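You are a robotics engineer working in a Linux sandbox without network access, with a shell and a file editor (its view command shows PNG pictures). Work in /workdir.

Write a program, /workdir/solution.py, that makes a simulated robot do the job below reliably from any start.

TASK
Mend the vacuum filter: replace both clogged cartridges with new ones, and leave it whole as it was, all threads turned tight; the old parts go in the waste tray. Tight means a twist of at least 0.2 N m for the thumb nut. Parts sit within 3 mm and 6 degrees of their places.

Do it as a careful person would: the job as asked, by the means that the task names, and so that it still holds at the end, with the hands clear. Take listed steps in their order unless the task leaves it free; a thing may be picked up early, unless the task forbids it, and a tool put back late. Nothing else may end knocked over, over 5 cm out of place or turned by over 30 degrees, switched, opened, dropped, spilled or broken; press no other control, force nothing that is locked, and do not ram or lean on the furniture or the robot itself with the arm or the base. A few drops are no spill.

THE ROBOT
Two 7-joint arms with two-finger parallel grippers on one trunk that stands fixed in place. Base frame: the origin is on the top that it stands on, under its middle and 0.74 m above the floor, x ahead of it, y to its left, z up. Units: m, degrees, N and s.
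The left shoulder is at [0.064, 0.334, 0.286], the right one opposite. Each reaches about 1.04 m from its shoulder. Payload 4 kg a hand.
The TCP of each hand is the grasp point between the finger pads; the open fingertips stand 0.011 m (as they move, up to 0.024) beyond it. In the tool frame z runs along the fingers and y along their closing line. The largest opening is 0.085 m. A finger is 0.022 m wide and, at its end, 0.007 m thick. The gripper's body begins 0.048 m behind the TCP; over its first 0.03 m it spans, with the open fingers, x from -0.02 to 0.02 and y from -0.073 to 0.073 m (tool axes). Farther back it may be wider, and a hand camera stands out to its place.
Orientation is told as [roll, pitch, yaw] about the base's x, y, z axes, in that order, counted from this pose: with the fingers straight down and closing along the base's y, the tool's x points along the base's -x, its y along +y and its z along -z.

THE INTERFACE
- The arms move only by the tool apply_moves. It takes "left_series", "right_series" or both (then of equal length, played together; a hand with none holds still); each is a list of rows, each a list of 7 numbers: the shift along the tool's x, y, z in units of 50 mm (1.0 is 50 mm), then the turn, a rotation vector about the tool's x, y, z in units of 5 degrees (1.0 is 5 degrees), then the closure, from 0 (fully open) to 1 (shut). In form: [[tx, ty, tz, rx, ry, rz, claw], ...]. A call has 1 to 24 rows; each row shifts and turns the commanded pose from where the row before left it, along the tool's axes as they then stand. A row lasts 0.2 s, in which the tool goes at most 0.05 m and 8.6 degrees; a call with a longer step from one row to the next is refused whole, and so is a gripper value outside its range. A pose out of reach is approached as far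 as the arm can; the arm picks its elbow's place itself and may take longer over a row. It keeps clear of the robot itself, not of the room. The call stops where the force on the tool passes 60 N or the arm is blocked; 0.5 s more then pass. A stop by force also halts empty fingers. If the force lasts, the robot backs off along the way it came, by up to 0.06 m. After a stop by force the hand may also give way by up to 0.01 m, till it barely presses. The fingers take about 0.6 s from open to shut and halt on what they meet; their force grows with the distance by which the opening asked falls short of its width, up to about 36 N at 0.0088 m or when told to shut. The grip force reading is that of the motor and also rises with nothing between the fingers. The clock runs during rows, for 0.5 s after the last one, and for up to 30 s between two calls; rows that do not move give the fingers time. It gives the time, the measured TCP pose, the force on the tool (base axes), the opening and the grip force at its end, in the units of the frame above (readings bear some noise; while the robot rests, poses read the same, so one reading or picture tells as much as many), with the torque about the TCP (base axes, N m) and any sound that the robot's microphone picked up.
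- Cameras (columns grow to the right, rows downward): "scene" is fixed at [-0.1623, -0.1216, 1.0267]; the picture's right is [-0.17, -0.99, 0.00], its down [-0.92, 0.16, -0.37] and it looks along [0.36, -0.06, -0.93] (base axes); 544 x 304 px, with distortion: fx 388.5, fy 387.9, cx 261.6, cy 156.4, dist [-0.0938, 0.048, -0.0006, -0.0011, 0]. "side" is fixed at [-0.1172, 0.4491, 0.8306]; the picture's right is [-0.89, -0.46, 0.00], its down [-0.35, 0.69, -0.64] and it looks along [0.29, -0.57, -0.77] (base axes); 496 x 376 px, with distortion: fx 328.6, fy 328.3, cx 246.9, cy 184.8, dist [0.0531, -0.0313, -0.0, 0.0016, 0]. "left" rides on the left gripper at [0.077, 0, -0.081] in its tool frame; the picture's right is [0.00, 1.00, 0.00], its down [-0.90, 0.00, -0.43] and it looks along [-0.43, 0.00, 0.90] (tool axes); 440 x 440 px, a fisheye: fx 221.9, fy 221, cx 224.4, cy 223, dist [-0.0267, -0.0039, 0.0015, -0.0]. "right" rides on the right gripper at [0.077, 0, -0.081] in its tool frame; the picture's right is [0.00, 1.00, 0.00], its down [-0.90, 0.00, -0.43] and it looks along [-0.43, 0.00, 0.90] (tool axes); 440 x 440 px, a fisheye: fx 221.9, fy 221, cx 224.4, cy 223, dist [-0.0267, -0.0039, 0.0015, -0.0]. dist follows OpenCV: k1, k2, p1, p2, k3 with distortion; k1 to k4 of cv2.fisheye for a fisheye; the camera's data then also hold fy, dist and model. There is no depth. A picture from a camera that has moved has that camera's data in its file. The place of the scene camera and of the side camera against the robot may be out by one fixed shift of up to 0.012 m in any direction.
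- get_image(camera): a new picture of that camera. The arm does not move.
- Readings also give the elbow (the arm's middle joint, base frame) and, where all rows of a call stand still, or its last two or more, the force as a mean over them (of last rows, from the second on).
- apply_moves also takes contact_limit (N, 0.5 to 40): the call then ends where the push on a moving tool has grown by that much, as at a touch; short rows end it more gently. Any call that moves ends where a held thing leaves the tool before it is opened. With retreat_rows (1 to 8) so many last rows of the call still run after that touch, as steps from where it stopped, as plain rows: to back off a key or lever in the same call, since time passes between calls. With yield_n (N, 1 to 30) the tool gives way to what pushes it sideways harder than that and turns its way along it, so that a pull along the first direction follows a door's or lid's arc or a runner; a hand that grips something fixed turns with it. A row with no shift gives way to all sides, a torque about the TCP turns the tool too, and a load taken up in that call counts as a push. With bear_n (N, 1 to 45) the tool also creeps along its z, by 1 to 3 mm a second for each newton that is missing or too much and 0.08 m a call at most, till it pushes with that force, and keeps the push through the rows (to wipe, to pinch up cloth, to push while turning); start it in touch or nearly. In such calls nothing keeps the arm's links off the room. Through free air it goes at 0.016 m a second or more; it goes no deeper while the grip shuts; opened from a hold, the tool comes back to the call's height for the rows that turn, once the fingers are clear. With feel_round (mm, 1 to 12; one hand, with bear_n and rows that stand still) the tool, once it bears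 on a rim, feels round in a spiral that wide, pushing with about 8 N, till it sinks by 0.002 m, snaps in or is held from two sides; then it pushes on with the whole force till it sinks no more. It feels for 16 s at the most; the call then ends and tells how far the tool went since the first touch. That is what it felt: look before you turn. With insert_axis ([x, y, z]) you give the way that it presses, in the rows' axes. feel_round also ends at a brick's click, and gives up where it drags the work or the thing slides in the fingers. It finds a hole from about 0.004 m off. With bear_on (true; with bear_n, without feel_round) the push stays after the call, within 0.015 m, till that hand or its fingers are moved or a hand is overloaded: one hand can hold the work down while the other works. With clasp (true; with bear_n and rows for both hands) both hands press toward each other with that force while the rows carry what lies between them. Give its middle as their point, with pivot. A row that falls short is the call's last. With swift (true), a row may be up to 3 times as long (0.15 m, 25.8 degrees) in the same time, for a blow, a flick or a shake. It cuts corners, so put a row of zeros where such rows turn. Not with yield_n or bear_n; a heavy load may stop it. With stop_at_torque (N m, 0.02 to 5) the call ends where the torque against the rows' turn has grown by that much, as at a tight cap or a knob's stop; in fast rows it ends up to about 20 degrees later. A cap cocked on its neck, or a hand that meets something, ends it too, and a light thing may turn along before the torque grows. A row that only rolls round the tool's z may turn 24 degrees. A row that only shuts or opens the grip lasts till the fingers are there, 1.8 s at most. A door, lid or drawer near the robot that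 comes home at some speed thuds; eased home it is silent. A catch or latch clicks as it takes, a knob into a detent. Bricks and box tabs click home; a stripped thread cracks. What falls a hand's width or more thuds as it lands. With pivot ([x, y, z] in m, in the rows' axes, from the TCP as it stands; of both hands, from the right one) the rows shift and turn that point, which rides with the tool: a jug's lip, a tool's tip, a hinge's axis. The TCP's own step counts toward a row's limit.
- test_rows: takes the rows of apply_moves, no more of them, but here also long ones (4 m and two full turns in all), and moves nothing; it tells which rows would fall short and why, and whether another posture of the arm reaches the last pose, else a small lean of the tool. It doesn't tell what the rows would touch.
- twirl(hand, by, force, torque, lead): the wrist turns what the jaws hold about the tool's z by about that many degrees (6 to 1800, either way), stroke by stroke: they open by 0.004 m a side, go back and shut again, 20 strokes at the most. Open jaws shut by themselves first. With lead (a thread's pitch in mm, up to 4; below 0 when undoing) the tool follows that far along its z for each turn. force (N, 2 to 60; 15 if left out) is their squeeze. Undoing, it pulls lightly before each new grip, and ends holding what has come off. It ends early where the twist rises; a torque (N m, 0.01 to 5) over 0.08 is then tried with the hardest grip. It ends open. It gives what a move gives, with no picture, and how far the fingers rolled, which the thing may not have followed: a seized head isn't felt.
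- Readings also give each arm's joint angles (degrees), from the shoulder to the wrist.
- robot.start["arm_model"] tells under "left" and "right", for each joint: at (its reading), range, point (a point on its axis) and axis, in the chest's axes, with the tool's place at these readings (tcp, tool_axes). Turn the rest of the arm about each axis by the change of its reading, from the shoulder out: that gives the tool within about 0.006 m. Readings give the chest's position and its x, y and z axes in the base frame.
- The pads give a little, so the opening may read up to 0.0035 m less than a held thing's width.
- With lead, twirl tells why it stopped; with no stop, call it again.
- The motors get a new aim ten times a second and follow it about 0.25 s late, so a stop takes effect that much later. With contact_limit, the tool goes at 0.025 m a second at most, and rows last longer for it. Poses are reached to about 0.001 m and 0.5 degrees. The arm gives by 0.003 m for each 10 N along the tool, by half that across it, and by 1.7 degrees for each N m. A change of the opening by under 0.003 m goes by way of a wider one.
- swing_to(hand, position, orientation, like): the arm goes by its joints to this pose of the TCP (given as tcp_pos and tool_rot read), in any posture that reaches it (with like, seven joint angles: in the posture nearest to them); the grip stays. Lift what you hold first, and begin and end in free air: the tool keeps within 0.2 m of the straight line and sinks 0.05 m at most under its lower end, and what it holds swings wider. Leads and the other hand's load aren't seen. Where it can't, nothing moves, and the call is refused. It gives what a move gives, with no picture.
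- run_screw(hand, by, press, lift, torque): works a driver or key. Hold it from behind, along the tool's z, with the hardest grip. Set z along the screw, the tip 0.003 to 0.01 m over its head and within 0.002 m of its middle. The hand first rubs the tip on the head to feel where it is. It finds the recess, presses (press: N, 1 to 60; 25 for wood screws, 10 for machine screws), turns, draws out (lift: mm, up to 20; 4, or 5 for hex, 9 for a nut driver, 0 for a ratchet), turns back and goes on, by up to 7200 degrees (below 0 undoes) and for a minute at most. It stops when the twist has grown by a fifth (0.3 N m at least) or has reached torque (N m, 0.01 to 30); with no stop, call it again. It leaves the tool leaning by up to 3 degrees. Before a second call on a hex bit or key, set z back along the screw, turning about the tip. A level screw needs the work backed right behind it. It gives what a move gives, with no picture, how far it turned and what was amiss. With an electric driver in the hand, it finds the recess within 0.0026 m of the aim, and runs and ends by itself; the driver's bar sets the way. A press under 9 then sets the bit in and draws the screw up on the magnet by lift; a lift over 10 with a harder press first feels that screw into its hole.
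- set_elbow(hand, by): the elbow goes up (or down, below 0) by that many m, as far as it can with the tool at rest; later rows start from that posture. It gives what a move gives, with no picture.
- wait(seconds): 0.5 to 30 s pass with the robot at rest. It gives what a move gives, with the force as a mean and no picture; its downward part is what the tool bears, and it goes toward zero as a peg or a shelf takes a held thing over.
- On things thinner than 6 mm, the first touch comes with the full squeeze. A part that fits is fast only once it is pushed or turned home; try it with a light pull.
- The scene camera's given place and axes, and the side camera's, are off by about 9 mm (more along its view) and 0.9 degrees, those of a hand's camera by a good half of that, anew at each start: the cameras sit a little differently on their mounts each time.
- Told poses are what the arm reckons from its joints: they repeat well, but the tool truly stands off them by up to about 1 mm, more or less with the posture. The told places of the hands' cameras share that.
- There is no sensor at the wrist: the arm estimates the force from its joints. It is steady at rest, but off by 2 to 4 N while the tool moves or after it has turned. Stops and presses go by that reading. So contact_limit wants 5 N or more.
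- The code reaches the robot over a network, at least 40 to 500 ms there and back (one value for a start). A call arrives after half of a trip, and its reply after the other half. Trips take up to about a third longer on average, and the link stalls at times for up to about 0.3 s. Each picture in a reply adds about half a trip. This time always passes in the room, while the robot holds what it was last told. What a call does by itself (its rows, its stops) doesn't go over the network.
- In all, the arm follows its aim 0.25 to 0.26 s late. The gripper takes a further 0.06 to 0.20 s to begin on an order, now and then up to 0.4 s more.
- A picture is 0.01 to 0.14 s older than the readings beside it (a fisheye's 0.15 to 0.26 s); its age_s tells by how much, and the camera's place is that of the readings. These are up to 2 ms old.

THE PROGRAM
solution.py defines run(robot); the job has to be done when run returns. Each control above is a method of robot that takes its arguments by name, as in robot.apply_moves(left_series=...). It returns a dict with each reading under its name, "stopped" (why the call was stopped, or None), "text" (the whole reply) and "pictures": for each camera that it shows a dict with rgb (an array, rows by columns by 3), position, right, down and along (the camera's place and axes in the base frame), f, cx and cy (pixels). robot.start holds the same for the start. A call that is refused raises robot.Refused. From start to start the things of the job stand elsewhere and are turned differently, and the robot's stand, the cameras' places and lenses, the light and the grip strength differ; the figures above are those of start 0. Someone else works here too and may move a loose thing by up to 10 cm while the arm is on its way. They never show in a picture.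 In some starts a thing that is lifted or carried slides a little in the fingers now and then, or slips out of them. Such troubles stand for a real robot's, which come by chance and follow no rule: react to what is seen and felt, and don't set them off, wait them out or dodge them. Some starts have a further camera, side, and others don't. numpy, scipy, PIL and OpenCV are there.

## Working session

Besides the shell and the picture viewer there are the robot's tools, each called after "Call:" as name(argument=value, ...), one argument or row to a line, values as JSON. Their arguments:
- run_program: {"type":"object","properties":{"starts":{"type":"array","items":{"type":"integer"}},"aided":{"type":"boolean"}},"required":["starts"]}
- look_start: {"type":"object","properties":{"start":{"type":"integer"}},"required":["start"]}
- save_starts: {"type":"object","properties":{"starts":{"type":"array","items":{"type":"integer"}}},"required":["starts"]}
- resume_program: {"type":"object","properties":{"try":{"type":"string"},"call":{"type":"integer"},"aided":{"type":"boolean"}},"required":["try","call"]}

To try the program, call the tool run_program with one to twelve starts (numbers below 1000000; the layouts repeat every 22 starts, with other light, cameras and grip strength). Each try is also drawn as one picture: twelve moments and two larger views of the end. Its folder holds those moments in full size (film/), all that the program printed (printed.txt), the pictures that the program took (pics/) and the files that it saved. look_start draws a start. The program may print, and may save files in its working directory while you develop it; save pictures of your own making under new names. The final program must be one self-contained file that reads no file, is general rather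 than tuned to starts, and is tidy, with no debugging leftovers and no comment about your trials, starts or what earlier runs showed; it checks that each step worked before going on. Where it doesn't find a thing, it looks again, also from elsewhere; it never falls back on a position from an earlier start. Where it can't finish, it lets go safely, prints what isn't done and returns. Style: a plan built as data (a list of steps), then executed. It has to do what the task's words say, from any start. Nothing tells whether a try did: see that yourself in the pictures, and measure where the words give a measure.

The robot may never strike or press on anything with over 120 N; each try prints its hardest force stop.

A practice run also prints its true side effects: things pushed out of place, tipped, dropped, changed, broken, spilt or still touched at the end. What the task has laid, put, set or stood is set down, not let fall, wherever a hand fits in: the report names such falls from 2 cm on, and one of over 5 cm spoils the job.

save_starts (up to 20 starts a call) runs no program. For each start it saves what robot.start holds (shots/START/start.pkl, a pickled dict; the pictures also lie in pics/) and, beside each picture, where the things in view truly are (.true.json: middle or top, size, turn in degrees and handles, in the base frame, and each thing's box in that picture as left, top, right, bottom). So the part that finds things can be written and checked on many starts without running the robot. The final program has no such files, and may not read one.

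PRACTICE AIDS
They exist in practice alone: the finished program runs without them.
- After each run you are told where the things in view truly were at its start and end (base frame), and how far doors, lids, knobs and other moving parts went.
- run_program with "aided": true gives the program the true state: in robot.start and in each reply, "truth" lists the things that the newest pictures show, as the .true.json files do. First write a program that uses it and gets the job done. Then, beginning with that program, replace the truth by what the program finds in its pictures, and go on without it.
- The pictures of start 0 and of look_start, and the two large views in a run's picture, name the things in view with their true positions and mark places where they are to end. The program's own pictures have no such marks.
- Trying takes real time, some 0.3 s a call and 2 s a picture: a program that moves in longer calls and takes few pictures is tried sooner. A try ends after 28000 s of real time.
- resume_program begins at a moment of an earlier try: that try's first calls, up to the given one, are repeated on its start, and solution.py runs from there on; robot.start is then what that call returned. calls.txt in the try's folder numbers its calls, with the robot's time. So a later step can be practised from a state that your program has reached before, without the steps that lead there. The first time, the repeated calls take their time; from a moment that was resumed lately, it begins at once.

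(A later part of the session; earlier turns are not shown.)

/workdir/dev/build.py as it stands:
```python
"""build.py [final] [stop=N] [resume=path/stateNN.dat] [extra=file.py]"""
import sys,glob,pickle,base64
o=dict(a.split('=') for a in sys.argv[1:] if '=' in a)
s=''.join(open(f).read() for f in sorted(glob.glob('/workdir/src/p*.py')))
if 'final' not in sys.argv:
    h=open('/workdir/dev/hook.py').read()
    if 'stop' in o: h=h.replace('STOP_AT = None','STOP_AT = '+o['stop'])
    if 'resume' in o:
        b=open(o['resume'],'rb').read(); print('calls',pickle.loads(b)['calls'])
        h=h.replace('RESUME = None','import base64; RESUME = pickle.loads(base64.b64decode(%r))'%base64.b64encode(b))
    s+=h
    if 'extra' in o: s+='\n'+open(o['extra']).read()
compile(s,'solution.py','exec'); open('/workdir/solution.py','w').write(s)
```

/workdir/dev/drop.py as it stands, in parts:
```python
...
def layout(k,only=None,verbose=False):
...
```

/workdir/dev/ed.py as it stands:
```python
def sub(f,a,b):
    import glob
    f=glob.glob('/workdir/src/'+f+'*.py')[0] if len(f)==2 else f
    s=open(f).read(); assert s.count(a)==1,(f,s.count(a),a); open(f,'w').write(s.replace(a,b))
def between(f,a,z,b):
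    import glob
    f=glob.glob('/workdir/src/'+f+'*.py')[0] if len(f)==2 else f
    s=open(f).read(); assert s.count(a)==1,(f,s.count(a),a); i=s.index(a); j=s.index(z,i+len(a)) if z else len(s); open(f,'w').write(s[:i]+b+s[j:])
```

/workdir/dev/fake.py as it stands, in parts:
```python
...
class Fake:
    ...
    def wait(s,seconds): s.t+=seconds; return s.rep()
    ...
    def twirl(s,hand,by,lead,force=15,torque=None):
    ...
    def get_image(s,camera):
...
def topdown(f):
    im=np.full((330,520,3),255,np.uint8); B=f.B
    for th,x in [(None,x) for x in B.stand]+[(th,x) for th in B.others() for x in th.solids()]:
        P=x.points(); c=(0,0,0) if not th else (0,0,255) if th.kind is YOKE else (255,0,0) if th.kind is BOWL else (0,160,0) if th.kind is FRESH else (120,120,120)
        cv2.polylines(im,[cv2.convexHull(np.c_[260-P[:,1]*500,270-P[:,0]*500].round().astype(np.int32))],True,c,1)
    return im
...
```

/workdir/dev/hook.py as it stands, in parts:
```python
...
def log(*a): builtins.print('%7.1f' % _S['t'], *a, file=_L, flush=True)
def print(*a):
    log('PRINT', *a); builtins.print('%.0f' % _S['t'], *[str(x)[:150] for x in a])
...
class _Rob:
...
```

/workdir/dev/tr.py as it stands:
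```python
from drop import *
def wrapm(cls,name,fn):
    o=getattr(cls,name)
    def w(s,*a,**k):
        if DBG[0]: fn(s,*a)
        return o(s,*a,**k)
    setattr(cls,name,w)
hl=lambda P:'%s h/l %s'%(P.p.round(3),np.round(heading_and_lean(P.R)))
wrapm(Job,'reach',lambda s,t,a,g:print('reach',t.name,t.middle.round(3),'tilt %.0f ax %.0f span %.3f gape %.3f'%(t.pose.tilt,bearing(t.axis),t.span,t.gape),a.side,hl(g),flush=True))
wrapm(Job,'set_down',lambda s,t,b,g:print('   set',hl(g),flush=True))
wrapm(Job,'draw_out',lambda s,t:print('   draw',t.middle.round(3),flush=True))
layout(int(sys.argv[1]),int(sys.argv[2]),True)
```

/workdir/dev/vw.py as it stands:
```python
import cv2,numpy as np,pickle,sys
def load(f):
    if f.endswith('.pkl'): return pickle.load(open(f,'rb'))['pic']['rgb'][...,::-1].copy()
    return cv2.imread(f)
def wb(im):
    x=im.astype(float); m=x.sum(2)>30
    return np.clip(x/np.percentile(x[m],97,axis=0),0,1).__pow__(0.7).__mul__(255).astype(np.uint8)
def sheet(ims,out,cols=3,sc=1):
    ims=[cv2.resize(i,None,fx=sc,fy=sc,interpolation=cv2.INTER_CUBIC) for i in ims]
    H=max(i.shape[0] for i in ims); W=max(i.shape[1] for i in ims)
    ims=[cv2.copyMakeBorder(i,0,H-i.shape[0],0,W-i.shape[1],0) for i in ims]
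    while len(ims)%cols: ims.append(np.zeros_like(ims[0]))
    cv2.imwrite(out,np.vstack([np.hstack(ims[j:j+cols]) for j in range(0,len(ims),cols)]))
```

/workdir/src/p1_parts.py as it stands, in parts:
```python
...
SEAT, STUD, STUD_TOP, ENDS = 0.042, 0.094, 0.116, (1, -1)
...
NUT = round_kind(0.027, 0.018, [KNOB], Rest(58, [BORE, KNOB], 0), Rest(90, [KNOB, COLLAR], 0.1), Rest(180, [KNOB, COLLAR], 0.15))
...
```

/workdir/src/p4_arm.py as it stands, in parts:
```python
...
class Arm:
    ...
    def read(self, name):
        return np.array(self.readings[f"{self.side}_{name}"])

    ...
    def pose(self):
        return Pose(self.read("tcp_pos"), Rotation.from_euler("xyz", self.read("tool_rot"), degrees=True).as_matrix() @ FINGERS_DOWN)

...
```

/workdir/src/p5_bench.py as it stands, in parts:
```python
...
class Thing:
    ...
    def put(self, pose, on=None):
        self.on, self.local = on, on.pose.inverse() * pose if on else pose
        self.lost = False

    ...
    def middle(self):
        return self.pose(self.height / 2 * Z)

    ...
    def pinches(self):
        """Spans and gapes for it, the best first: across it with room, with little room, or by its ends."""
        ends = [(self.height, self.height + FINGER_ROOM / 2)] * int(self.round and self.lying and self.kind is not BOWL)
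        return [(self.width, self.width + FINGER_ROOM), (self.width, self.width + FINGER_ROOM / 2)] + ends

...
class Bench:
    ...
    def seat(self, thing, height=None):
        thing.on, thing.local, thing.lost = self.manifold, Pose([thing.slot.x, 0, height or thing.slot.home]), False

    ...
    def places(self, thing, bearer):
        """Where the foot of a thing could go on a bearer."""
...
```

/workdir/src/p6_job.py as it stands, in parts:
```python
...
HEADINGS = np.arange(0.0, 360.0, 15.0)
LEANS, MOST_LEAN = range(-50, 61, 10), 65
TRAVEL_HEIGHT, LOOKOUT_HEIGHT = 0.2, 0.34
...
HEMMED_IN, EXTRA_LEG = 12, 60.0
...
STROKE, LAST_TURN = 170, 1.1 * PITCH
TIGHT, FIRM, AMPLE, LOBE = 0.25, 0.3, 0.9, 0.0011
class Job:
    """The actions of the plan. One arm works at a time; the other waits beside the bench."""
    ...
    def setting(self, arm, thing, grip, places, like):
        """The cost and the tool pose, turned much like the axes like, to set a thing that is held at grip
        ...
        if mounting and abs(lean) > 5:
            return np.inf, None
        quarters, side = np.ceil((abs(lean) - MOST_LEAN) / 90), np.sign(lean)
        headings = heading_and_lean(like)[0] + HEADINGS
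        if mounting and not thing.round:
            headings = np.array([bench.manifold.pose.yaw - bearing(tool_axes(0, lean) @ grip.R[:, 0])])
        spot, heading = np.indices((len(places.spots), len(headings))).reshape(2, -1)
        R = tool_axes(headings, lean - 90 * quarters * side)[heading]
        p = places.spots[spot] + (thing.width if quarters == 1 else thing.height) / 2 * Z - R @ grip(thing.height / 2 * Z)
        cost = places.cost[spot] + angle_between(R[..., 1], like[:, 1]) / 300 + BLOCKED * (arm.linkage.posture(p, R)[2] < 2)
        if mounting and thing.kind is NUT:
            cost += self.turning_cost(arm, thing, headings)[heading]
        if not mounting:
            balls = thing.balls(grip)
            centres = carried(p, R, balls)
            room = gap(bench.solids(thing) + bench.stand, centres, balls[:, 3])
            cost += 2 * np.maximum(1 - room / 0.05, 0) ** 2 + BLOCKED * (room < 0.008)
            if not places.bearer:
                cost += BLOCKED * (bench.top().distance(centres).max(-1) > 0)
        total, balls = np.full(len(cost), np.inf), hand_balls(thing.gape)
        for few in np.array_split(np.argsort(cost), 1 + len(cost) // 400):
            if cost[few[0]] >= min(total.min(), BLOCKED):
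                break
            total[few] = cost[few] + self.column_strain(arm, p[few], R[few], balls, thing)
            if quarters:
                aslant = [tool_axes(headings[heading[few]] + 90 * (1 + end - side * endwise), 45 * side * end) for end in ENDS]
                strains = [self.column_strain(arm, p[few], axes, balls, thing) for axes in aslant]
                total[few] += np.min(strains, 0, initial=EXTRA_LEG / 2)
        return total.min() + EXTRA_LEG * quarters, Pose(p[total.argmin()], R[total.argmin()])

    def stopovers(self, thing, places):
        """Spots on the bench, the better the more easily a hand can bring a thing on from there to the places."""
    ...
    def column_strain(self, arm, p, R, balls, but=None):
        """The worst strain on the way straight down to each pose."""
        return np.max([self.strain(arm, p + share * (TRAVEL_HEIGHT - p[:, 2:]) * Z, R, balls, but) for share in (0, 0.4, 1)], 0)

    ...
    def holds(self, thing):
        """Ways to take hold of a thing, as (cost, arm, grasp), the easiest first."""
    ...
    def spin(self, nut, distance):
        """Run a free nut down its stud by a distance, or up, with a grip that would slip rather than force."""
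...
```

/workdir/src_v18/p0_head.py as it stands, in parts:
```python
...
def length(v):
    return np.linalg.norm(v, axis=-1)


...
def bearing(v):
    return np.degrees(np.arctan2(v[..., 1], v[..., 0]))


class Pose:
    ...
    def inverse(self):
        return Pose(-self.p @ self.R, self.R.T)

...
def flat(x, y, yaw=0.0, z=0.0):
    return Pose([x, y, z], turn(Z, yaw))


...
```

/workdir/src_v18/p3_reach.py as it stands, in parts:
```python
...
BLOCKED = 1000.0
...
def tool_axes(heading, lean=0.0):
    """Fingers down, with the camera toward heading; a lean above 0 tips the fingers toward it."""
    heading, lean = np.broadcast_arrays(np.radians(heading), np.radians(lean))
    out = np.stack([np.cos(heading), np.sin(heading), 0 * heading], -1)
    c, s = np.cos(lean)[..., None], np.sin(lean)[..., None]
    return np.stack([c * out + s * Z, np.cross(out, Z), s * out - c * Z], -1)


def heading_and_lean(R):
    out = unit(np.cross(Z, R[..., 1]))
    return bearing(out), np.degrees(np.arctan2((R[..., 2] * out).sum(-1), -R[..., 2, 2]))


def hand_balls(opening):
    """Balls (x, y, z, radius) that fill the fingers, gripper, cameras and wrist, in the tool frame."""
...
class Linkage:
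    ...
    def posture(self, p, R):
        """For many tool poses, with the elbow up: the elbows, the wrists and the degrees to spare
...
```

```bash
cd /workdir/dev; cat > tr2.py <<'E'
from drop import *
import pickle
class Stop(BaseException): pass
N=[0]; o=Job.take
def take(s,t,b):
    if DBG[0]:
        N[0]+=1
        if N[0]==int(sys.argv[3]):
            t.span,t.gape=t.pinches()[0]
            pl=s.stopovers(t,s.bench.places(t,b)); print(t.middle.round(3),bearing(t.axis),'stop',np.sort(pl.cost)[[0,10,50]].round(1),len(pl.cost))
            for c,a,g in s.holds(t):
                if c<BLOCKED:
                    t0=time.time(); c2,P=s.setting(a,t,g.inverse()*t.pose,pl,g.R); print(a.side,np.round(heading_and_lean(g.R)),g.p.round(3),round(c,1),round(c2,1),P.p.round(3),np.round(heading_and_lean(P.R)),'%.1fs'%(time.time()-t0))
            cv2.imwrite(f'/workdir/v/t{sys.argv[1]}.png',topdown(DBG[0]))
            raise Stop
    return o(s,t,b)
Job.take=take
try: layout(int(sys.argv[1]),int(sys.argv[2]),True)
except Stop: pass
E
(python3 tr2.py 2 8 4 > /tmp/t1.txt 2>&1 &) ; python3 tr2.py 12 21 3; cat /tmp/t1.txt
```

```text
   [dropped nut 2 [0.098 0.1   0.014] 90 ]
screw the second thumb nut on: nut 2 slipped out of the fingers
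[0.02  0.176 0.013] 22.803444727370373 stop [5.3 5.4 6.6] 621
right [23.  0.] [0.02  0.176 0.028] 2.3 69.7 [0.02  0.176 0.028] [23. -0.] 1.2s
right [-157.    0.] [0.02  0.176 0.028] 2.3 69.7 [0.02  0.176 0.028] [-157.    0.] 1.2s
right [ 23. -10.] [0.03  0.18  0.029] 3.6 69.8 [0.029 0.135 0.029] [ 38. -10.] 0.9s
right [-157.   10.] [0.03  0.18  0.029] 3.6 69.8 [0.029 0.135 0.029] [-142.   10.] 0.7s
left [-157.  -30.] [0.004 0.17  0.03 ] 4.0 70.4 [ 0.237 -0.048  0.03 ] [-112.  -30.] 0.6s
right [-157.   40.] [0.038 0.184 0.029] 4.4 1134.0 [0.262 0.001 0.029] [-82. -50.] 1.0s
left [-157.  -40.] [0.002 0.169 0.029] 4.5 71.4 [ 0.258 -0.051  0.029] [-97. -40.] 0.7s
right [-157.   20.] [0.033 0.182 0.03 ] 6.6 69.3 [0.031 0.137 0.03 ] [-142.   20.] 0.5s
right [ 23. -20.] [0.033 0.182 0.03 ] 6.7 69.3 [0.031 0.137 0.03 ] [ 38. -20.] 0.8s
right [23. 10.] [0.009 0.172 0.029] 6.7 69.2 [0.026 0.172 0.029] [23. 10.] 0.7s
right [-157.  -10.] [0.009 0.172 0.029] 6.7 69.2 [0.026 0.172 0.029] [-157.  -10.] 0.7s
right [-157.   30.] [0.035 0.183 0.03 ] 12.9 2045.4 [0.005 0.17  0.026] [-157.  -60.] 0.8s
right [ 23. -30.] [0.035 0.183 0.03 ] 15.0 1545.4 [ 0.426 -0.269  0.026] [53. 60.] 0.2s
   [dropped nut 1 [0.09  0.18  0.014] 90 ]
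unscrew the first thumb nut: nut 1 slipped out of the fingers
unscrew the first thumb nut: no hand could get at nut 1
[ 0.356 -0.304  0.014] -110.2677742540766 stop [0.  0.1 0.3] 454
right [ 70. -10.] [ 0.36  -0.294  0.029] 2.6 64.0 [ 0.36  -0.294  0.029] [ 70. -10.] 2.5s
right [-110.   10.] [ 0.36  -0.294  0.029] 2.9 64.0 [ 0.36  -0.294  0.029] [-110.   10.] 2.0s
left [ 70. -10.] [ 0.36  -0.294  0.029] 3.1 63.8 [ 0.318 -0.26   0.029] [-20. -10.] 3.2s
left [-110.   10.] [ 0.36  -0.294  0.029] 3.1 63.8 [ 0.318 -0.26   0.029] [160.  10.] 2.6s
right [-110.  -20.] [ 0.351 -0.318  0.03 ] 4.4 63.8 [ 0.323 -0.334  0.03 ] [-95. -20.] 2.2s
right [-110.  -30.] [ 0.35 -0.32  0.03] 4.8 1518.9 [0.229 0.297 0.026] [25. 60.] 0.2s
right [-110.  -40.] [ 0.349 -0.323  0.029] 5.4 1397.6 [0.032 0.17  0.029] [-140.   50.] 0.1s
reach nut 1 [ 0.355 -0.302  0.014] tilt 90 ax -111 span 0.027 gape 0.049 right [ 0.359 -0.292  0.029] h/l [ 69. -10.]
   set [ 0.36  -0.294  0.029] h/l [ 70. -10.]
reach nut 1 [ 0.356 -0.304  0.014] tilt 90 ax -111 span 0.027 gape 0.049 right [ 0.359 -0.294  0.029] h/l [ 69. -10.]
   set [ 0.36  -0.294  0.029] h/l [ 70. -10.]
reach nut 1 [ 0.357 -0.303  0.014] tilt 90 ax -110 span 0.027 gape 0.049 right [ 0.361 -0.292  0.029] h/l [ 70. -10.]
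   set [ 0.36  -0.294  0.029] h/l [ 70. -10.]
reach nut 1 [ 0.356 -0.305  0.014] tilt 90 ax -111 span 0.027 gape 0.049 right [ 0.36  -0.295  0.029] h/l [ 69. -10.]
   set [ 0.36  -0.294  0.029] h/l [ 70. -10.]
```

```bash
cd /workdir/dev; cat st.py | sed -n 1,60p; pkill -f tr.py; python3 - <<'E'
import re
s=open('tr2.py').read()
s=s.replace("            cv2.imwrite","            s.survey=[]; pickle.dump(1,open('/tmp/x','wb')); G.update(job=s,t=t,pl=pl)\n            cv2.imwrite").replace("N=[0]","G={};N=[0]")
s+='''
job,t,pl=G['job'],G['t'],G['pl']
for arm in job.arms:
  for lean in (-50,-45,-40,40,45,50,60):
    spot,h=np.indices((len(pl.spots[::3]),len(HEADINGS))).reshape(2,-1)
    R=tool_axes(HEADINGS,lean)[h]; p=pl.spots[::3][spot]+.029*Z
    ok=arm.linkage.posture(p,R)[2]>2
    st=job.column_strain(arm,p[ok],R[ok],hand_balls(t.gape),t) if ok.any() else np.array([9999])
    print(arm.side,lean,ok.mean().round(2),(st<BLOCKED).mean().round(2),st.min().round(1))
'''
open('tr3.py','w').write(s)
E
python3 tr3.py 2 8 4 | tail -14
```

```text
from fake import *
def why(job,arm,p,R,balls,but=None):
    other=job.arms[arm is job.arms[0]]; hand=carried(p,R,balls); P=arm.linkage.posture(p,R); e,w,sp=P[0],P[1],P[2]
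    links=np.concatenate([e+np.linspace(0,1,6)[:,None]*(x-e) for x in (w,arm.linkage.shoulder)])
    oa=other.read('joint angles') if arm is job.arm else other.linkage.waiting_angles
    S={f'room{i}':(x,.003) for i,x in enumerate(job.bench.room())}|{f'post{i}':(x,SELF_GAP) for i,x in enumerate(POST)}|{f'oth{i}':(x,SELF_GAP) for i,x in enumerate(other.linkage.solids(oa))}|{f'{t.name}.{i}':(x,.003) for t in job.bench.others(but) for i,x in enumerate(t.solids())}|{'col':(arm.linkage.column(),SELF_GAP)}
    o=[f'{k} b{(x.distance(hand)-balls[:,3]).argmin()} {gap([x],hand,balls[:,3])-m:.3f}' for k,(x,m) in S.items() if gap([x],hand,balls[:,3])<m]+[f'link-{k} {gap([x],links,.06+SELF_GAP):.3f}' for k,(x,m) in S.items() if gap([x],links,.06+SELF_GAP)<0 and k!='col']
    return o+([f'spare {sp:.0f}'] if sp<2 else [])
def real(run,step):
    d=pickle.load(open('/workdir/runs/%s/state%02d.dat'%(run.replace(':','_start'),step),'rb'))
    class R: start={**d['readings'],'arm_model':d['arm_model']}
    job=Job(R); st=d['state']; obj = {**job.bench.things, **{a.side: a for a in job.arms}, None: None}
    for n, x in st['things'].items():
        t = obj[n]; t.on = obj[x['on']]; t.local = x['local'] and Pose(*x['local']); vars(t).update(x['flags']); t.slot = x['slot'] and Slot(*x['slot'])
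    for a in job.arms: a.claw, a.mount, l = st['arms'][a.side]; a.load = obj[l]
    job.arm = obj[st['arm']]; job.bench.wall = st['wall']; return job
def realv(run,n):
    """the job as it was at view n"""
    r='/workdir/runs/%s/'%run.replace(':','_start'); d=pickle.load(open(r+'v%03d.pkl'%n,'rb')); d0=pickle.load(open(sorted(glob.glob(r+'state*.dat'))[0],'rb'))
    class R: start={**d['st'],'arm_model':d0['arm_model']}
    job=Job(R); st=d['state']; obj = {**job.bench.things, **{a.side: a for a in job.arms}, None: None}
    for n, x in st['things'].items():
        t = obj[n]; t.on = obj[x['on']]; t.local = x['local'] and Pose(*x['local']); vars(t).update(x['flags']); t.slot = x['slot'] and Slot(*x['slot'])
    for a in job.arms: a.claw, a.mount, l = st['arms'][a.side]; a.load = obj[l]
    job.arm = obj[st['arm']]; job.bench.wall = st['wall']; return job
def setpose(arm,P):
    arm.readings[arm.side+'_tcp_pos']=P.p; arm.readings[arm.side+'_tool_rot']=Rotation.from_matrix(P.R@FINGERS_DOWN).as_euler('xyz',degrees=True); arm.readings[arm.side+'_joint angles']=arm.linkage.angles(P)
right -50 0.64 0.0 1108.7
right -45 0.63 0.05 1.3
right -40 0.62 0.07 1.5
right 40 0.15 0.01 2.0
right 45 0.13 0.0 8.6
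right 50 0.12 0.0 1287.1
right 60 0.11 0.0 1582.5
left -50 0.65 0.0 1108.7
left -45 0.66 0.06 1.3
left -40 0.67 0.08 1.5
left 40 0.33 0.16 1.5
left 45 0.28 0.12 1.3
left 50 0.24 0.08 1.1
left 60 0.19 0.04 0.7
```

View /workdir/v/t2.png

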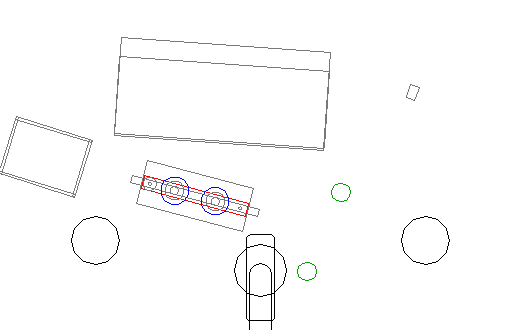

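```bash
cd /workdir/dev; python3 - <<'E'
from ed import *
sub('p6','''        p = places.spots[spot] + (thing.width if quarters == 1 else thing.height) / 2 * Z - R @ grip(thing.height / 2 * Z)
''','''        middles = places.spots[spot] + (thing.width if quarters == 1 else thing.height) / 2 * Z
        p = middles - R @ grip(thing.height / 2 * Z)
''')
sub('p6','''                aslant = [tool_axes(headings[heading[few]] + 90 * (1 + end - side * endwise), 45 * side * end) for end in ENDS]
                strains = [self.column_strain(arm, p[few], axes, balls, thing) for axes in aslant]
                total[few] += np.min(strains, 0, initial=EXTRA_LEG / 2)
''','''                aslant = tool_axes(headings[heading[few]] + 90 * (1 + side - side * endwise), LEANS[-1])
                strains = [self.column_strain(taker, middles[few] - 0.025 * aslant[..., 2], aslant, balls, thing) for taker in self.arms]
                total[few] += np.min(strains, 0, initial=EXTRA_LEG)
''')
E
python3 build.py;  (timeout 400 python3 tr.py 2 8 > /tmp/t1.txt 2>&1 &) ; timeout 400 python3 tr.py 12 21 > /tmp/t2.txt 2>&1; sleep 20; head -20 /tmp/t1.txt; head -20 /tmp/t2.txt
```

```text
reach nut 1 [0.125 0.04  0.119] tilt 0 ax 0 span 0.027 gape 0.049 right [0.125 0.04  0.138] h/l [75.  0.]
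   [dropped nut 1 [0.09  0.18  0.014] 90 ]
unscrew the first thumb nut: nut 1 slipped out of the fingers
   draw [0.095 0.179 0.014]
unscrew the first thumb nut: no hand could get at nut 1
reach nut 1 [0.039 0.15  0.014] tilt 90 ax -50 span 0.027 gape 0.049 right [0.032 0.159 0.029] h/l [130. -10.]
   set [ 0.318 -0.292  0.029] h/l [-20. -10.]
reach nut 1 [ 0.308 -0.289  0.014] tilt 90 ax 160 span 0.027 gape 0.049 left [ 0.287 -0.281  0.025] h/l [-20.  60.]
   set [ 0.253 -0.313  0.031] h/l [ 39. -30.]
reach nut 2 [0.036 0.177 0.009] tilt 0 ax 0 span 0.027 gape 0.049 right [0.036 0.177 0.028] h/l [180.   0.]
   [dropped nut 2 [0.098 0.1   0.014] 90 ]
screw the second thumb nut on: nut 2 slipped out of the fingers
reach nut 2 [0.102 0.102 0.014] tilt 90 ax -112 span 0.018 gape 0.029 right [0.096 0.105 0.029] h/l [158. -10.]
   set [ 0.421 -0.25   0.029] h/l [ 83. -10.]
reach nut 2 [ 0.42  -0.257  0.013] tilt 90 ax 173 span 0.027 gape 0.049 left [ 0.403 -0.255  0.03 ] h/l [173. -30.]
   set [ 0.404 -0.238  0.026] h/l [-7. 60.]
reach nut 2 [ 0.42  -0.24   0.009] tilt 0 ax -93 span 0.027 gape 0.049 right [ 0.42  -0.24   0.028] h/l [-135.    0.]
```

```bash
cd /workdir/dev; python3 - <<'E'
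from ed import *
sub('p6','LEANS[-1])','ASLANT)')
sub('p6','LEANS, MOST_LEAN = range(-50, 61, 10), 65','LEANS, ASLANT, MOST_LEAN = range(-50, 61, 10), 50, 65')
E
python3 build.py; (timeout 3400 python3 drop.py 0:11 > /tmp/b1.txt 2>&1 &); (timeout 3400 python3 drop.py 11:22 > /tmp/b2.txt 2>&1 &); sleep 5; ls ../runs/027_start206 ../runs/027_start206/film; cat ../runs/027_start206/printed.txt ../runs/027_start209/printed.txt; ls ../runs/027_start206/pics | wc -l; tail -3 ../runs/027_start206/calls.txt | cut -c1-300
```

```text
../runs/027_start206:
calls.txt
film
film.png
pics
printed.txt
solution.py

../runs/027_start206/film:
00_0s.png
01_62s.png
02_120s.png
03_192s.png
04_273s.png
05_432s.png
06_612s.png
07_928s.png
08_1084s.png
09_1267s.png
10_1564s.png
11_1819s.png
screw the first thumb nut on: the left arm was stopped: stopped in row 7 (left hand): the held thing left the tool; the commanded pose is now the measured one
screw the first thumb nut on: manifold has been moved
nut 2 is tight: 0.44 N m
nut 1 is tight: 0.36 N m
The filter is mended.
tighten the second thumb nut: manifold has been moved
nut 2 is tight: 0.72 N m
nut 1 is tight: 0.43 N m
The filter is mended.
168
945 1817.7 s swing_to
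946 1818.9 s wait
947 1819.2 s get_image
```

```bash
cd /workdir/runs; ls 027_start206/pics | grep png | tail -30 | tr '\n' ' '; echo; ls 027_start209/pics | grep png | tail -20 | tr '\n' ' '; echo; cat 027_start209/pics/$(ls 027_start209/pics | grep json | tail -1); grep -n "twirl\|get_image" 027_start209/calls.txt | tail -32 | cut -d: -f2 | tr '\n' ';'; echo; grep -n "twirl\|get_image" 027_start206/calls.txt | tail -42 | cut -d: -f2 | tr '\n' ';'; cat ../dev/build.py ../dev/hook.py ../dev/a1.py
```

```text
567_left.png 573_left.png 594_left.png 600_left.png 611_left.png 618_left.png 640_left.png 644_left.png 654_left.png 660_left.png 675_left.png 681_left.png 692_left.png 698_left.png 707_left.png 719_left.png 723_left.png 727_left.png 742_left.png 748_left.png 756_left.png 820_right.png 826_right.png 837_right.png 840_right.png 848_right.png 901_right.png 907_right.png 962_right.png 966_right.png 
658_right.png 682_right.png 687_right.png 701_right.png 707_right.png 728_right.png 734_right.png 749_right.png 754_right.png 763_right.png 808_right.png 813_right.png 828_right.png 832_right.png 838_right.png 921_right.png 925_right.png 928_right.png 981_right.png 985_right.png 
{"position": [0.1707, 0.115, 0.2543], "right": [1.0, -0.0013, -0.0004], "down": [-0.001, -0.9031, 0.4293], "along": [-0.0009, -0.4293, -0.9031], "f": 221.9, "cx": 224.4, "cy": 223.0, "fy": 221.0, "dist": [-0.0267, -0.0039, 0.0015, -0.0], "model": "fisheye", "age_s": 0.198}565 1116.0 s get_image;583 1151.2 s get_image;589 1157.7 s get_image;600 1176.6 s get_image;605 1182.2 s get_image;628 1229.2 s get_image;633 1235.0 s get_image;647 1257.1 s get_image;653 1263.7 s get_image;673 1299.8 s get_image;679 1306.6 s get_image;694 1333.2 s get_image;699 1338.7 s get_image;707 1349.1 s get_image;709 1375.5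 s twirl;751 1471.8 s get_image;756 1477.8 s get_image;770 1499.7 s get_image;774 1504.3 s get_image;780 1514.0 s get_image;782 1538.8 s twirl;861 1675.7 s get_image;865 1680.8 s get_image;868 1683.7 s get_image;877 1702.8 s twirl;879 1715.0 s twirl;882 1732.4 s twirl;920 1782.8 s get_image;924 1786.7 s get_image;937 1813.3 s twirl;941 1834.5 s twirl;1003 1913.1 s get_image;
500 990.6 s get_image;506 996.2 s get_image;518 1013.6 s get_image;524 1019.6 s get_image;544 1053.9 s get_image;550 1059.5 s get_image;561 1078.1 s get_image;567 1083.8 s get_image;589 1120.0 s get_image;593 1124.3 s get_image;603 1140.0 s get_image;608 1145.1 s get_image;623 1171.3 s get_image;629 1177.2 s get_image;640 1193.6 s get_image;646 1199.5 s get_image;654 1210.0 s get_image;656 1236.1 s twirl;666 1252.8 s get_image;670 1260.3 s get_image;674 1263.8 s get_image;682 1282.6 s twirl;688 1294.7 s get_image;694 1300.8 s get_image;702 1310.6 s get_image;704 1336.9 s twirl;764 1459.5 s get_image;770 1466.2 s get_image;780 1485.2 s get_image;783 1488.3 s get_image;791 1499.3 s get_image;793 1525.6 s twirl;843 1626.3 s get_image;849 1631.5 s get_image;857 1651.3 s twirl;860 1664.8 s twirl;865 1683.5 s twirl;903 1729.5 s get_image;907 1732.8 s get_image;914 1751.4 s twirl;918 1776.2 s twirl;947 1819.2 s get_image;"""build.py [final] [stop=N] [resume=path/stateNN.dat] [extra=file.py]"""
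import sys,glob,pickle,base64
o=dict(a.split('=') for a in sys.argv[1:] if '=' in a)
s=''.join(open(f).read() for f in sorted(glob.glob('/workdir/src/p*.py')))
if 'final' not in sys.argv:
    h=open('/workdir/dev/hook.py').read()
    if 'stop' in o: h=h.replace('STOP_AT = None','STOP_AT = '+o['stop'])
    if 'resume' in o:
        b=open(o['resume'],'rb').read(); print('calls',pickle.loads(b)['calls'])
        h=h.replace('RESUME = None','import base64; RESUME = pickle.loads(base64.b64decode(%r))'%base64.b64encode(b))
    s+=h
    if 'extra' in o: s+='\n'+open(o['extra']).read()
compile(s,'solution.py','exec'); open('/workdir/solution.py','w').write(s)


# ================================================================ dev hook
import pickle, time, builtins, traceback
RESUME = None
STOP_AT = None
_L = open('log.txt', 'w'); _S = {'t': 0, 'n': 0, 'v': 0, 'truth': [], 'job': None, 'cpu': time.process_time(), 'mis': 0}
np.set_printoptions(precision=4, suppress=True, linewidth=200)
def log(*a): builtins.print('%7.1f' % _S['t'], *a, file=_L, flush=True)
def print(*a):
    log('PRINT', *a); builtins.print('%.0f' % _S['t'], *[str(x)[:150] for x in a])
_TN = {'manifold': 'filter manifold', 'leaflet': 'leaflet', 'tray': 'waste tray', 'yoke': 'filter yoke', 'nut': 'thumb nut', 'bowl': 'filter bowl', 'old': 'clogged cartridge', 'new': 'new cartridge'}
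def _err(thing, pose=None):
    pose = pose or thing.pose; m = pose(thing.height / 2 * Z)
    c = [t for t in _S['truth'] if t['name'] == _TN[thing.name.split()[0]] and 'centre' in t]
    s = 'at %s tilt %.0f' % (m.round(4), pose.tilt)
    if not c: return s
    t = min(c, key=lambda t: length(m - t['centre']))
    return s + ' ERR %s yaw %.1f ttilt %s' % (((m - t['centre']) * 1e3).round(1), 0 if thing.round else wrap(pose.yaw - t['yaw'], 180), t.get('tilt'))
class _Rob:
    def __init__(s, r):
        s.r = r; s.start = dict(r.start); s.Refused = r.Refused
        if RESUME: s.start = {**RESUME['readings'], **s.start, 'arm_model': RESUME['arm_model']}
    def __getattr__(s, name):
        def f(**k):
            cpu = time.process_time() - _S['cpu']; _S['n'] += 1
            h = k.get('hand') or k.get('camera') or ('left' if 'left_series' in k else 'right' if 'right_series' in k else _S['job'].arm.side)
            a = {x: ('%d rows %s' % (len(v), np.round(v[-1], 2).tolist()) if 'series' in x else v) for x, v in k.items()}
            try: r = getattr(s.r, name)(**k)
            except Exception as e: log('#%d' % _S['n'], name, a, 'EXC', repr(e)); raise
            _S['t'] = r.get('t', _S['t']); _S['truth'] = r.get('truth') or _S['truth']
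            e = [l for l in r['text'].split('\n') if not l.startswith(('left_', 'right_', 'chest', 't:', 'taken', 'truth')) and 'allow' not in l]
            log('   #%d' % _S['n'], name, *['%s=%s' % x for x in a.items()], '->', *[r.get(h + '_' + x, '') for x in ('tcp_pos', 'tool_rot', 'force', 'ft_torque', 'opening')], e or '', 'cpu %.1f' % cpu if cpu > 0.5 else '')
            _S['cpu'] = time.process_time()
            return r
        return f
def _state(job):
    nm = lambda o: o and (o.side if isinstance(o, Arm) else o.name)
    return {'things': {n: dict(on=nm(t.on), local=t.local and (t.local.p, t.local.R), pose=t.local and (not t.on or isinstance(t.on, Arm) or t.on.local) and (t.pose.p, t.pose.R),
                               flags={k: v for k, v in vars(t).items() if isinstance(v, (bool, np.bool_, int))}, slot=t.slot and tuple(t.slot)) for n, t in job.bench.things.items()},
            'arms': {a.side: (a.claw, a.mount, nm(a.load)) for a in job.arms}, 'arm': job.arm.side, 'wall': job.bench.wall}
def _restore(job, st):
    obj = {**job.bench.things, **{a.side: a for a in job.arms}, None: None}
    for n, d in st['things'].items():
        t = obj[n]; t.on = obj[d['on']]; t.local = d['local'] and Pose(*d['local']); vars(t).update(d['flags']); t.slot = d['slot'] and Slot(*d['slot'])
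    for a in job.arms: a.claw, a.mount, l = st['arms'][a.side]; a.load = obj[l]
    job.arm = obj[st['arm']]; job.bench.wall = st['wall']
_snap = Arm.snap
def snap(self):
    v = _snap(self); _S['v'] += 1
    st = {k: x for k, x in self.readings.items() if k != 'pictures'}; st['truth'] = _S['truth']
    pickle.dump({'h': self.side, 'pic': v.picture, 'st': st, 'mount': self.mount, 'state': _state(_S['job'])}, open('v%03d.pkl' % _S['v'], 'wb'))
    log('  VIEW', _S['v'], self.side); return v
Arm.snap = snap
_fit = fit
def fit(*a, **k):
    r = _S['fit'] = _fit(*a, **k); return r
_measure = Bench.measure
def measure(self, view, thing):
    r = _measure(self, view, thing)
    if r.seen > 0.1: log('    measure %s match %.2f seen %.2f d %.1f' % (thing.name, r.match, r.seen, 1e3 * length(r.pose.p - thing.pose.p)), _err(thing, r.pose))
    return r
Bench.measure = measure
_detect = Bench.detect
def detect(self, view, thing, *a, **k):
    r = _detect(self, view, thing, *a, **k); log('    DETECT', thing.name, r, _err(thing) if r else ''); return r
Bench.detect = detect
_cg = Bench.in_hand
def check_grip(self, view, thing):
    b = thing.pose; r = f = _cg(self, view, thing)
    log('    GRIP %s match %.2f seen %.2f d %.1f slid %s' % (thing.name, f.match, f.seen, 1e3 * length(f.pose.p - b.p), thing.slid), _err(thing, f.pose), '| before', _err(thing, b)); return r
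Bench.in_hand = check_grip
def run(robot):
    rob = _Rob(robot); job = _S['job'] = Job(rob); first = 0
    if RESUME: _restore(job, RESUME['state']); first = RESUME['step']
    try:
        for n, step in enumerate(PLAN):
            if n < first: continue
            if STOP_AT is not None and n >= STOP_AT: return
            log('STEP', n, step[0], 'calls', _S['n'])
            pickle.dump({'step': n, 'calls': _S['n'], 'state': _state(job), 'arm_model': rob.start['arm_model'],
                         'readings': {k: v for k, v in job.arm.readings.items() if k not in ('pictures', 'truth', 'arm_model')}}, open('state%02d.dat' % n, 'wb'))
            if not attempt(job, *step):
                job.give_up(); print('NOT DONE from', step[0]); return
        print('The filter is mended.', job.doubts, _S['v'], 'views')
    except Exception:
        log(traceback.format_exc()); raise
from lib import *
def S(run,names,out,cols=4):
    ims=[label(cv2.imread('/workdir/runs/%s/pics/%s.png'%(run.replace(':','_start'),n)),n) for n in names]
    while len(ims)%cols: ims.append(ims[0]*0)
    cv2.imwrite(out,np.vstack([np.hstack(ims[i:i+cols]) for i in range(0,len(ims),cols)]))
    for n in names:
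        v=P_(run,n); print(n,v.tool.p,np.round(heading_and_lean(v.tool.R)))
if __name__=='__main__':
    S(sys.argv[1],sys.argv[3:],sys.argv[2])
```

```bash
cd /workdir/dev; python3 a1.py 027:206 ../v/m206.png 692_left 698_left 707_left 719_left 723_left 727_left 742_left 756_left; python3 a1.py 027:209 ../v/m209.png 754_right 763_right 828_right 832_right 838_right 921_right 925_right 928_right; sed -n 650,667p ../runs/027_start206/calls.txt | cut -c1-200;  sed -n 778,862p ../runs/027_start209/calls.txt | cut -c1-100 | tr '\n' ';'
```

```text
692_left [ 0.1247 -0.0384  0.2017] [70.  0.]
698_left [ 0.1241 -0.039   0.1649] [70. -0.]
707_left [ 0.125  -0.0385  0.1445] [70.  0.]
719_left [ 0.1335 -0.0339  0.201 ] [-105.    0.]
723_left [ 0.1218 -0.0215  0.2014] [-120.    1.]
727_left [ 0.1223 -0.0214  0.1795] [-120.   -0.]
742_left [ 0.1216 -0.0197  0.2007] [69.  0.]
756_left [ 0.1225 -0.0209  0.1448] [69.  0.]
754_right [0.1772 0.0473 0.1634] [-138.    0.]
763_right [0.177  0.0467 0.1429] [-138.    0.]
828_right [0.2027 0.2264 0.1994] [115.   0.]
832_right [0.2016 0.2249 0.1629] [115.  -0.]
838_right [0.2024 0.2248 0.1429] [115.   0.]
921_right [0.1847 0.2282 0.1996] [60.  0.]
925_right [0.1837 0.2268 0.1994] [75.  0.]
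928_right [0.1843 0.2257 0.1736] [75. -0.]
650 1203.3 s apply_moves
651 1206.8 s apply_moves
652 1208.5 s apply_moves
653 1209.7 s wait
654 1210.0 s get_image
655 1227.5 s apply_moves
656 1236.1 s twirl
657 1239.1 s apply_moves
658 1240.0 s apply_moves
659 1240.9 s apply_moves
660 1242.2 s apply_moves
661 1244.8 s apply_moves
662 1246.0 s apply_moves
663 1247.5 s apply_moves
664 1251.4 s swing_to
665 1252.6 s wait
666 1252.8 s get_image
667 1257.3 s apply_moves
778 1512.3 s apply_moves;779 1513.7 s wait;780 1514.0 s get_image;781 1529.8 s apply_moves;782 1538.8 s twirl;783 1541.7 s apply_moves;784 1542.8 s apply_moves;785 1543.8 s apply_moves;786 1544.9 s apply_moves;787 1546.0 s apply_moves;788 1547.4 s apply_moves;789 1550.5 s apply_moves;790 1552.5 s apply_moves;791 1555.6 s apply_moves;792 1556.7 s apply_moves;793 1557.7 s apply_moves;794 1558.7 s apply_moves;795 1559.8 s apply_moves;796 1561.4 s apply_moves;797 1564.5 s apply_moves;798 1566.5 s apply_moves;799 1569.7 s apply_moves;800 1570.7 s apply_moves;801 1571.7 s apply_moves;802 1572.7 s apply_moves;803 1573.7 s apply_moves;804 1575.1 s apply_moves;805 1578.1 s apply_moves;806 1580.5 s apply_moves;807 1583.5 s apply_moves;808 1584.5 s apply_moves;809 1585.5 s apply_moves;810 1586.5 s apply_moves;811 1587.6 s apply_moves;812 1589.0 s apply_moves;813 1591.9 s apply_moves;814 1593.5 s apply_moves;815 1597.2 s apply_moves;816 1599.0 s apply_moves;817 1600.0 s apply_moves;818 1601.0 s apply_moves;819 1602.4 s apply_moves;820 1605.4 s apply_moves;821 1607.0 s apply_moves;822 1610.1 s apply_moves;823 1611.1 s apply_moves;824 1612.8 s apply_moves;825 1615.8 s apply_moves;826 1617.4 s apply_moves;827 1620.4 s apply_moves;828 1621.4 s apply_moves;829 1622.4 s apply_moves;830 1623.4 s apply_moves;831 1624.9 s apply_moves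;832 1627.8 s apply_moves;833 1629.4 s apply_moves;834 1632.5 s apply_moves;835 1633.5 s apply_moves;836 1634.5 s apply_moves;837 1635.5 s apply_moves;838 1636.9 s apply_moves;839 1639.9 s apply_moves;840 1641.3 s apply_moves;841 1644.4 s apply_moves;842 1645.4 s apply_moves;843 1646.4 s apply_moves;844 1647.5 s apply_moves;845 1648.8 s apply_moves;846 1651.8 s apply_moves;847 1653.8 s apply_moves;848 1656.8 s apply_moves;849 1657.8 s apply_moves;850 1658.8 s apply_moves;851 1659.8 s apply_moves;852 1661.2 s apply_moves;853 1663.3 s apply_moves;854 1664.7 s apply_moves;855 1666.2 s apply_moves;856 1667.6 s apply_moves;857 1670.0 s swing_to;858 1672.1 s swing_to;859 1674.1 s swing_to;860 1675.4 s wait;861 1675.7 s get_image;862 1677.2 s apply_moves;
```

View /workdir/v/m206.png

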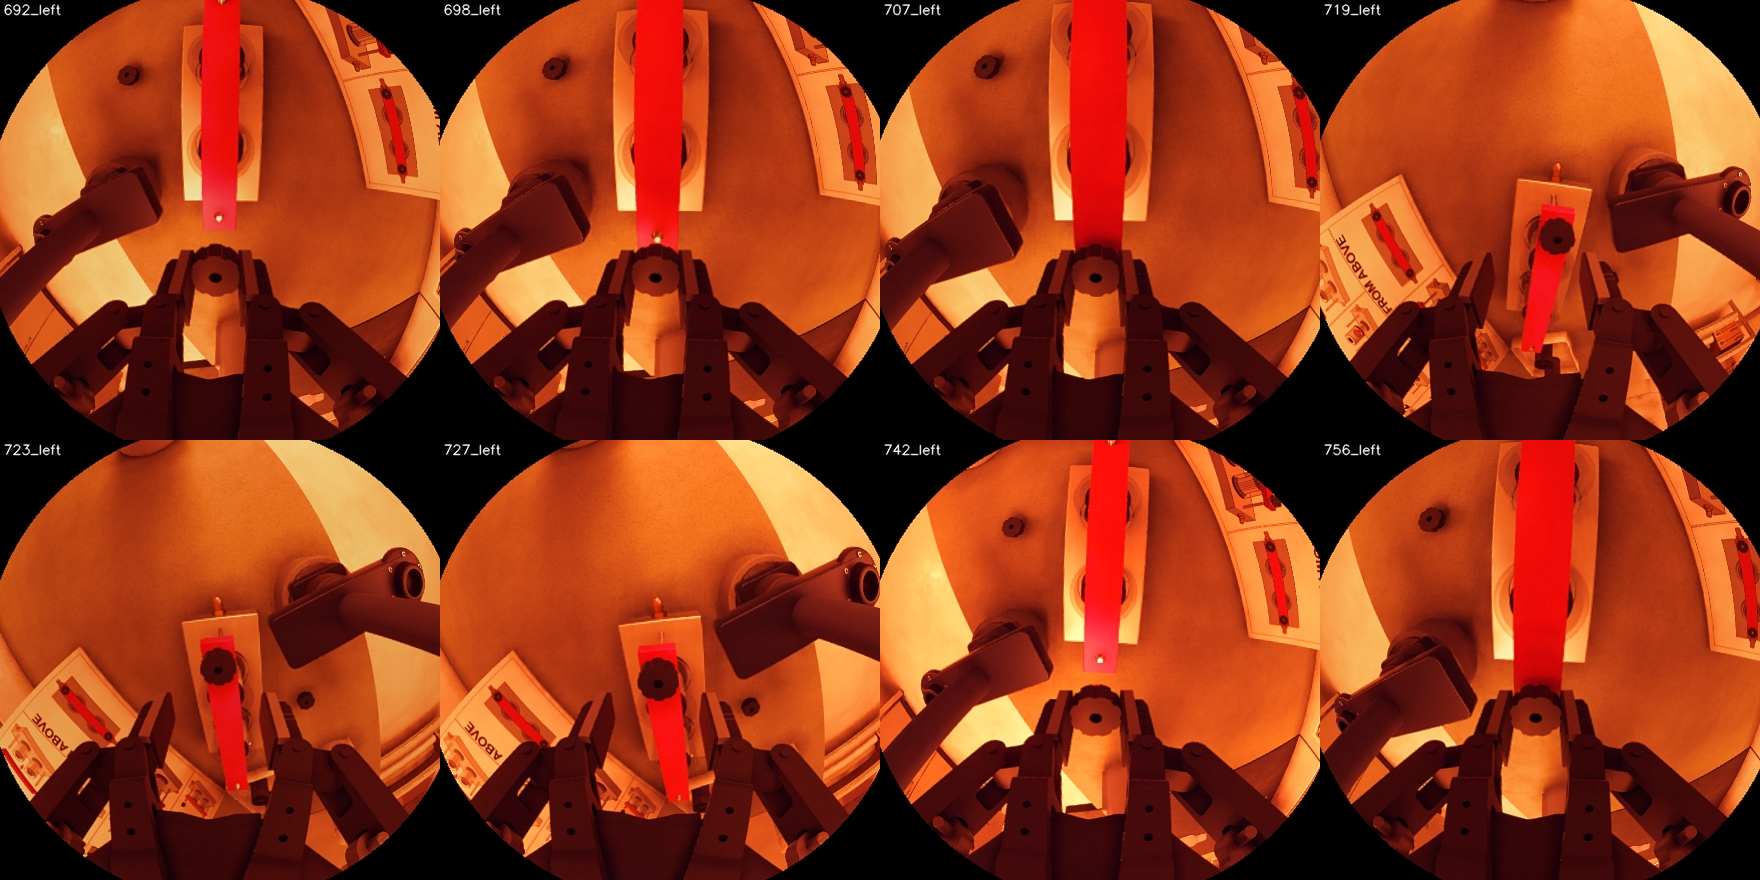

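View /workdir/v/m209.png

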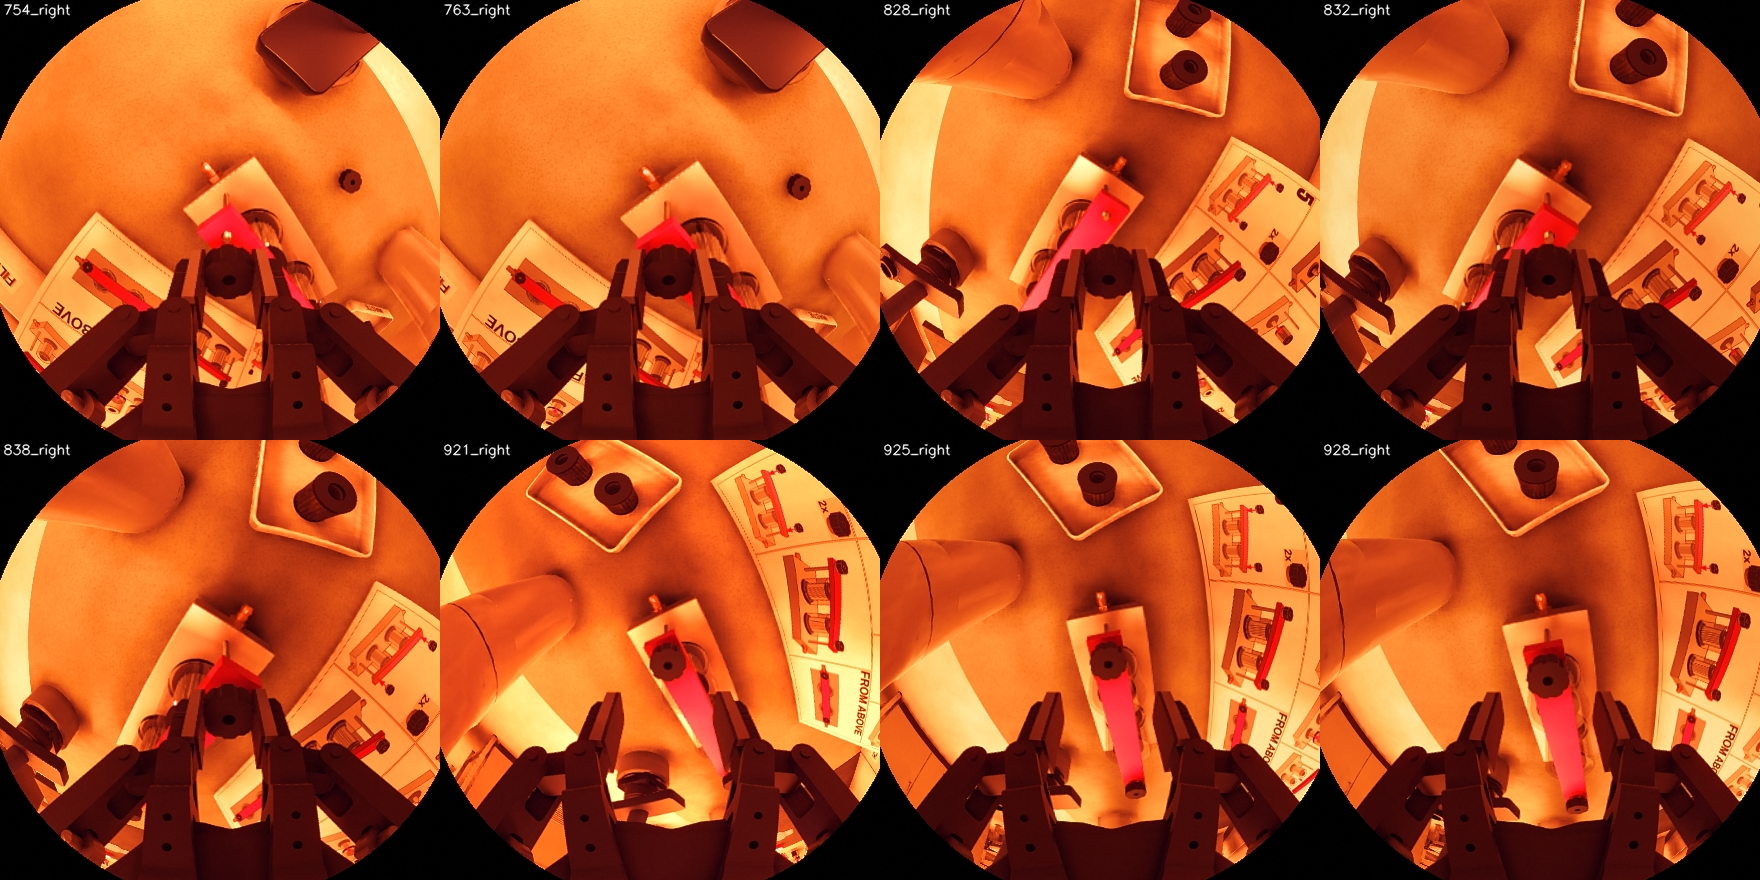

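```bash
cd /workdir/dev; cat > mkx.py <<'E'
"""mkx.py LAYOUT SIDE NUT: replay of screw_on's second half"""
import sys,pickle,os
k,side,nut=sys.argv[1:4]
am=pickle.load(open(f'/workdir/shots/{k}/start.pkl','rb'))['arm_model']
import json,numpy as np
open('/tmp/x.py','w').write('''
AM=%s
def run(robot):
    rob=_Rob(robot); rob.start.update(robot.wait(seconds=0.5)); rob.start['arm_model']=AM
    job=_S['job']=Job(rob); arm=job.arm=job.arms[%r=='left']; nut=job.bench.things[%r]
    def tr(tag):
        T=robot.get_image(camera='scene')['truth']; m=[t for t in T if t['name']=='filter manifold'][0]
        P=flat(*m['centre'][:2],m['yaw']); s=min((P([e*STUD,0,0]) for e in ENDS),key=lambda s:length(s-arm.pose.p))
        n=min((t for t in T if t['name']=='thumb nut'),key=lambda t:length(arm.pose.p-t['centre']),default={})
        log('TRUTH',tag,'hand',arm.pose.p,'%%.0f'%%arm.pose.yaw,'stud',s[:2],'in tool',(1e3*arm.pose.inverse()(s+.12*Z)[:2]).round(1),'yaw',m['yaw'],m.get('tilt'),'nut',n.get('centre'),n.get('tilt')); return P,T
    P,T=tr('start')
    P=min((P,P*flat(0,0,180)),key=lambda P:length(P([nut.slot.x,0,0])-arm.pose.p))
    job.bench.manifold.put(P); L=[t for t in T if t['name']=='leaflet']
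    if L: job.bench.leaflet.put(flat(*L[0].get('centre',L[0].get('top'))[:2],L[0]['yaw']))
    o=Job.note_stroke
    def ns(s,n,by): o(s,n,by); tr('stroke %%.0f'%%by)
    Job.note_stroke=ns
    try:
        %s
        job.bench.seat(nut,STUD_TOP); job.twirl(nut,170,force=20,torque=FIRM)
        job.spin(nut, nut.local.p[2] - LAST_TURN - nut.slot.home)
    except Mishap as e: print(e); tr('mishap')
'''%(json.dumps(am,default=lambda a:a.tolist()),side,nut,sys.argv[4] if len(sys.argv)>4 else 'pass'))
os.system('python3 build.py extra=/tmp/x.py')
E
python3 mkx.py 8 left "nut 1"; grep -n "solution" lib.py
```

```text
(no output)
```

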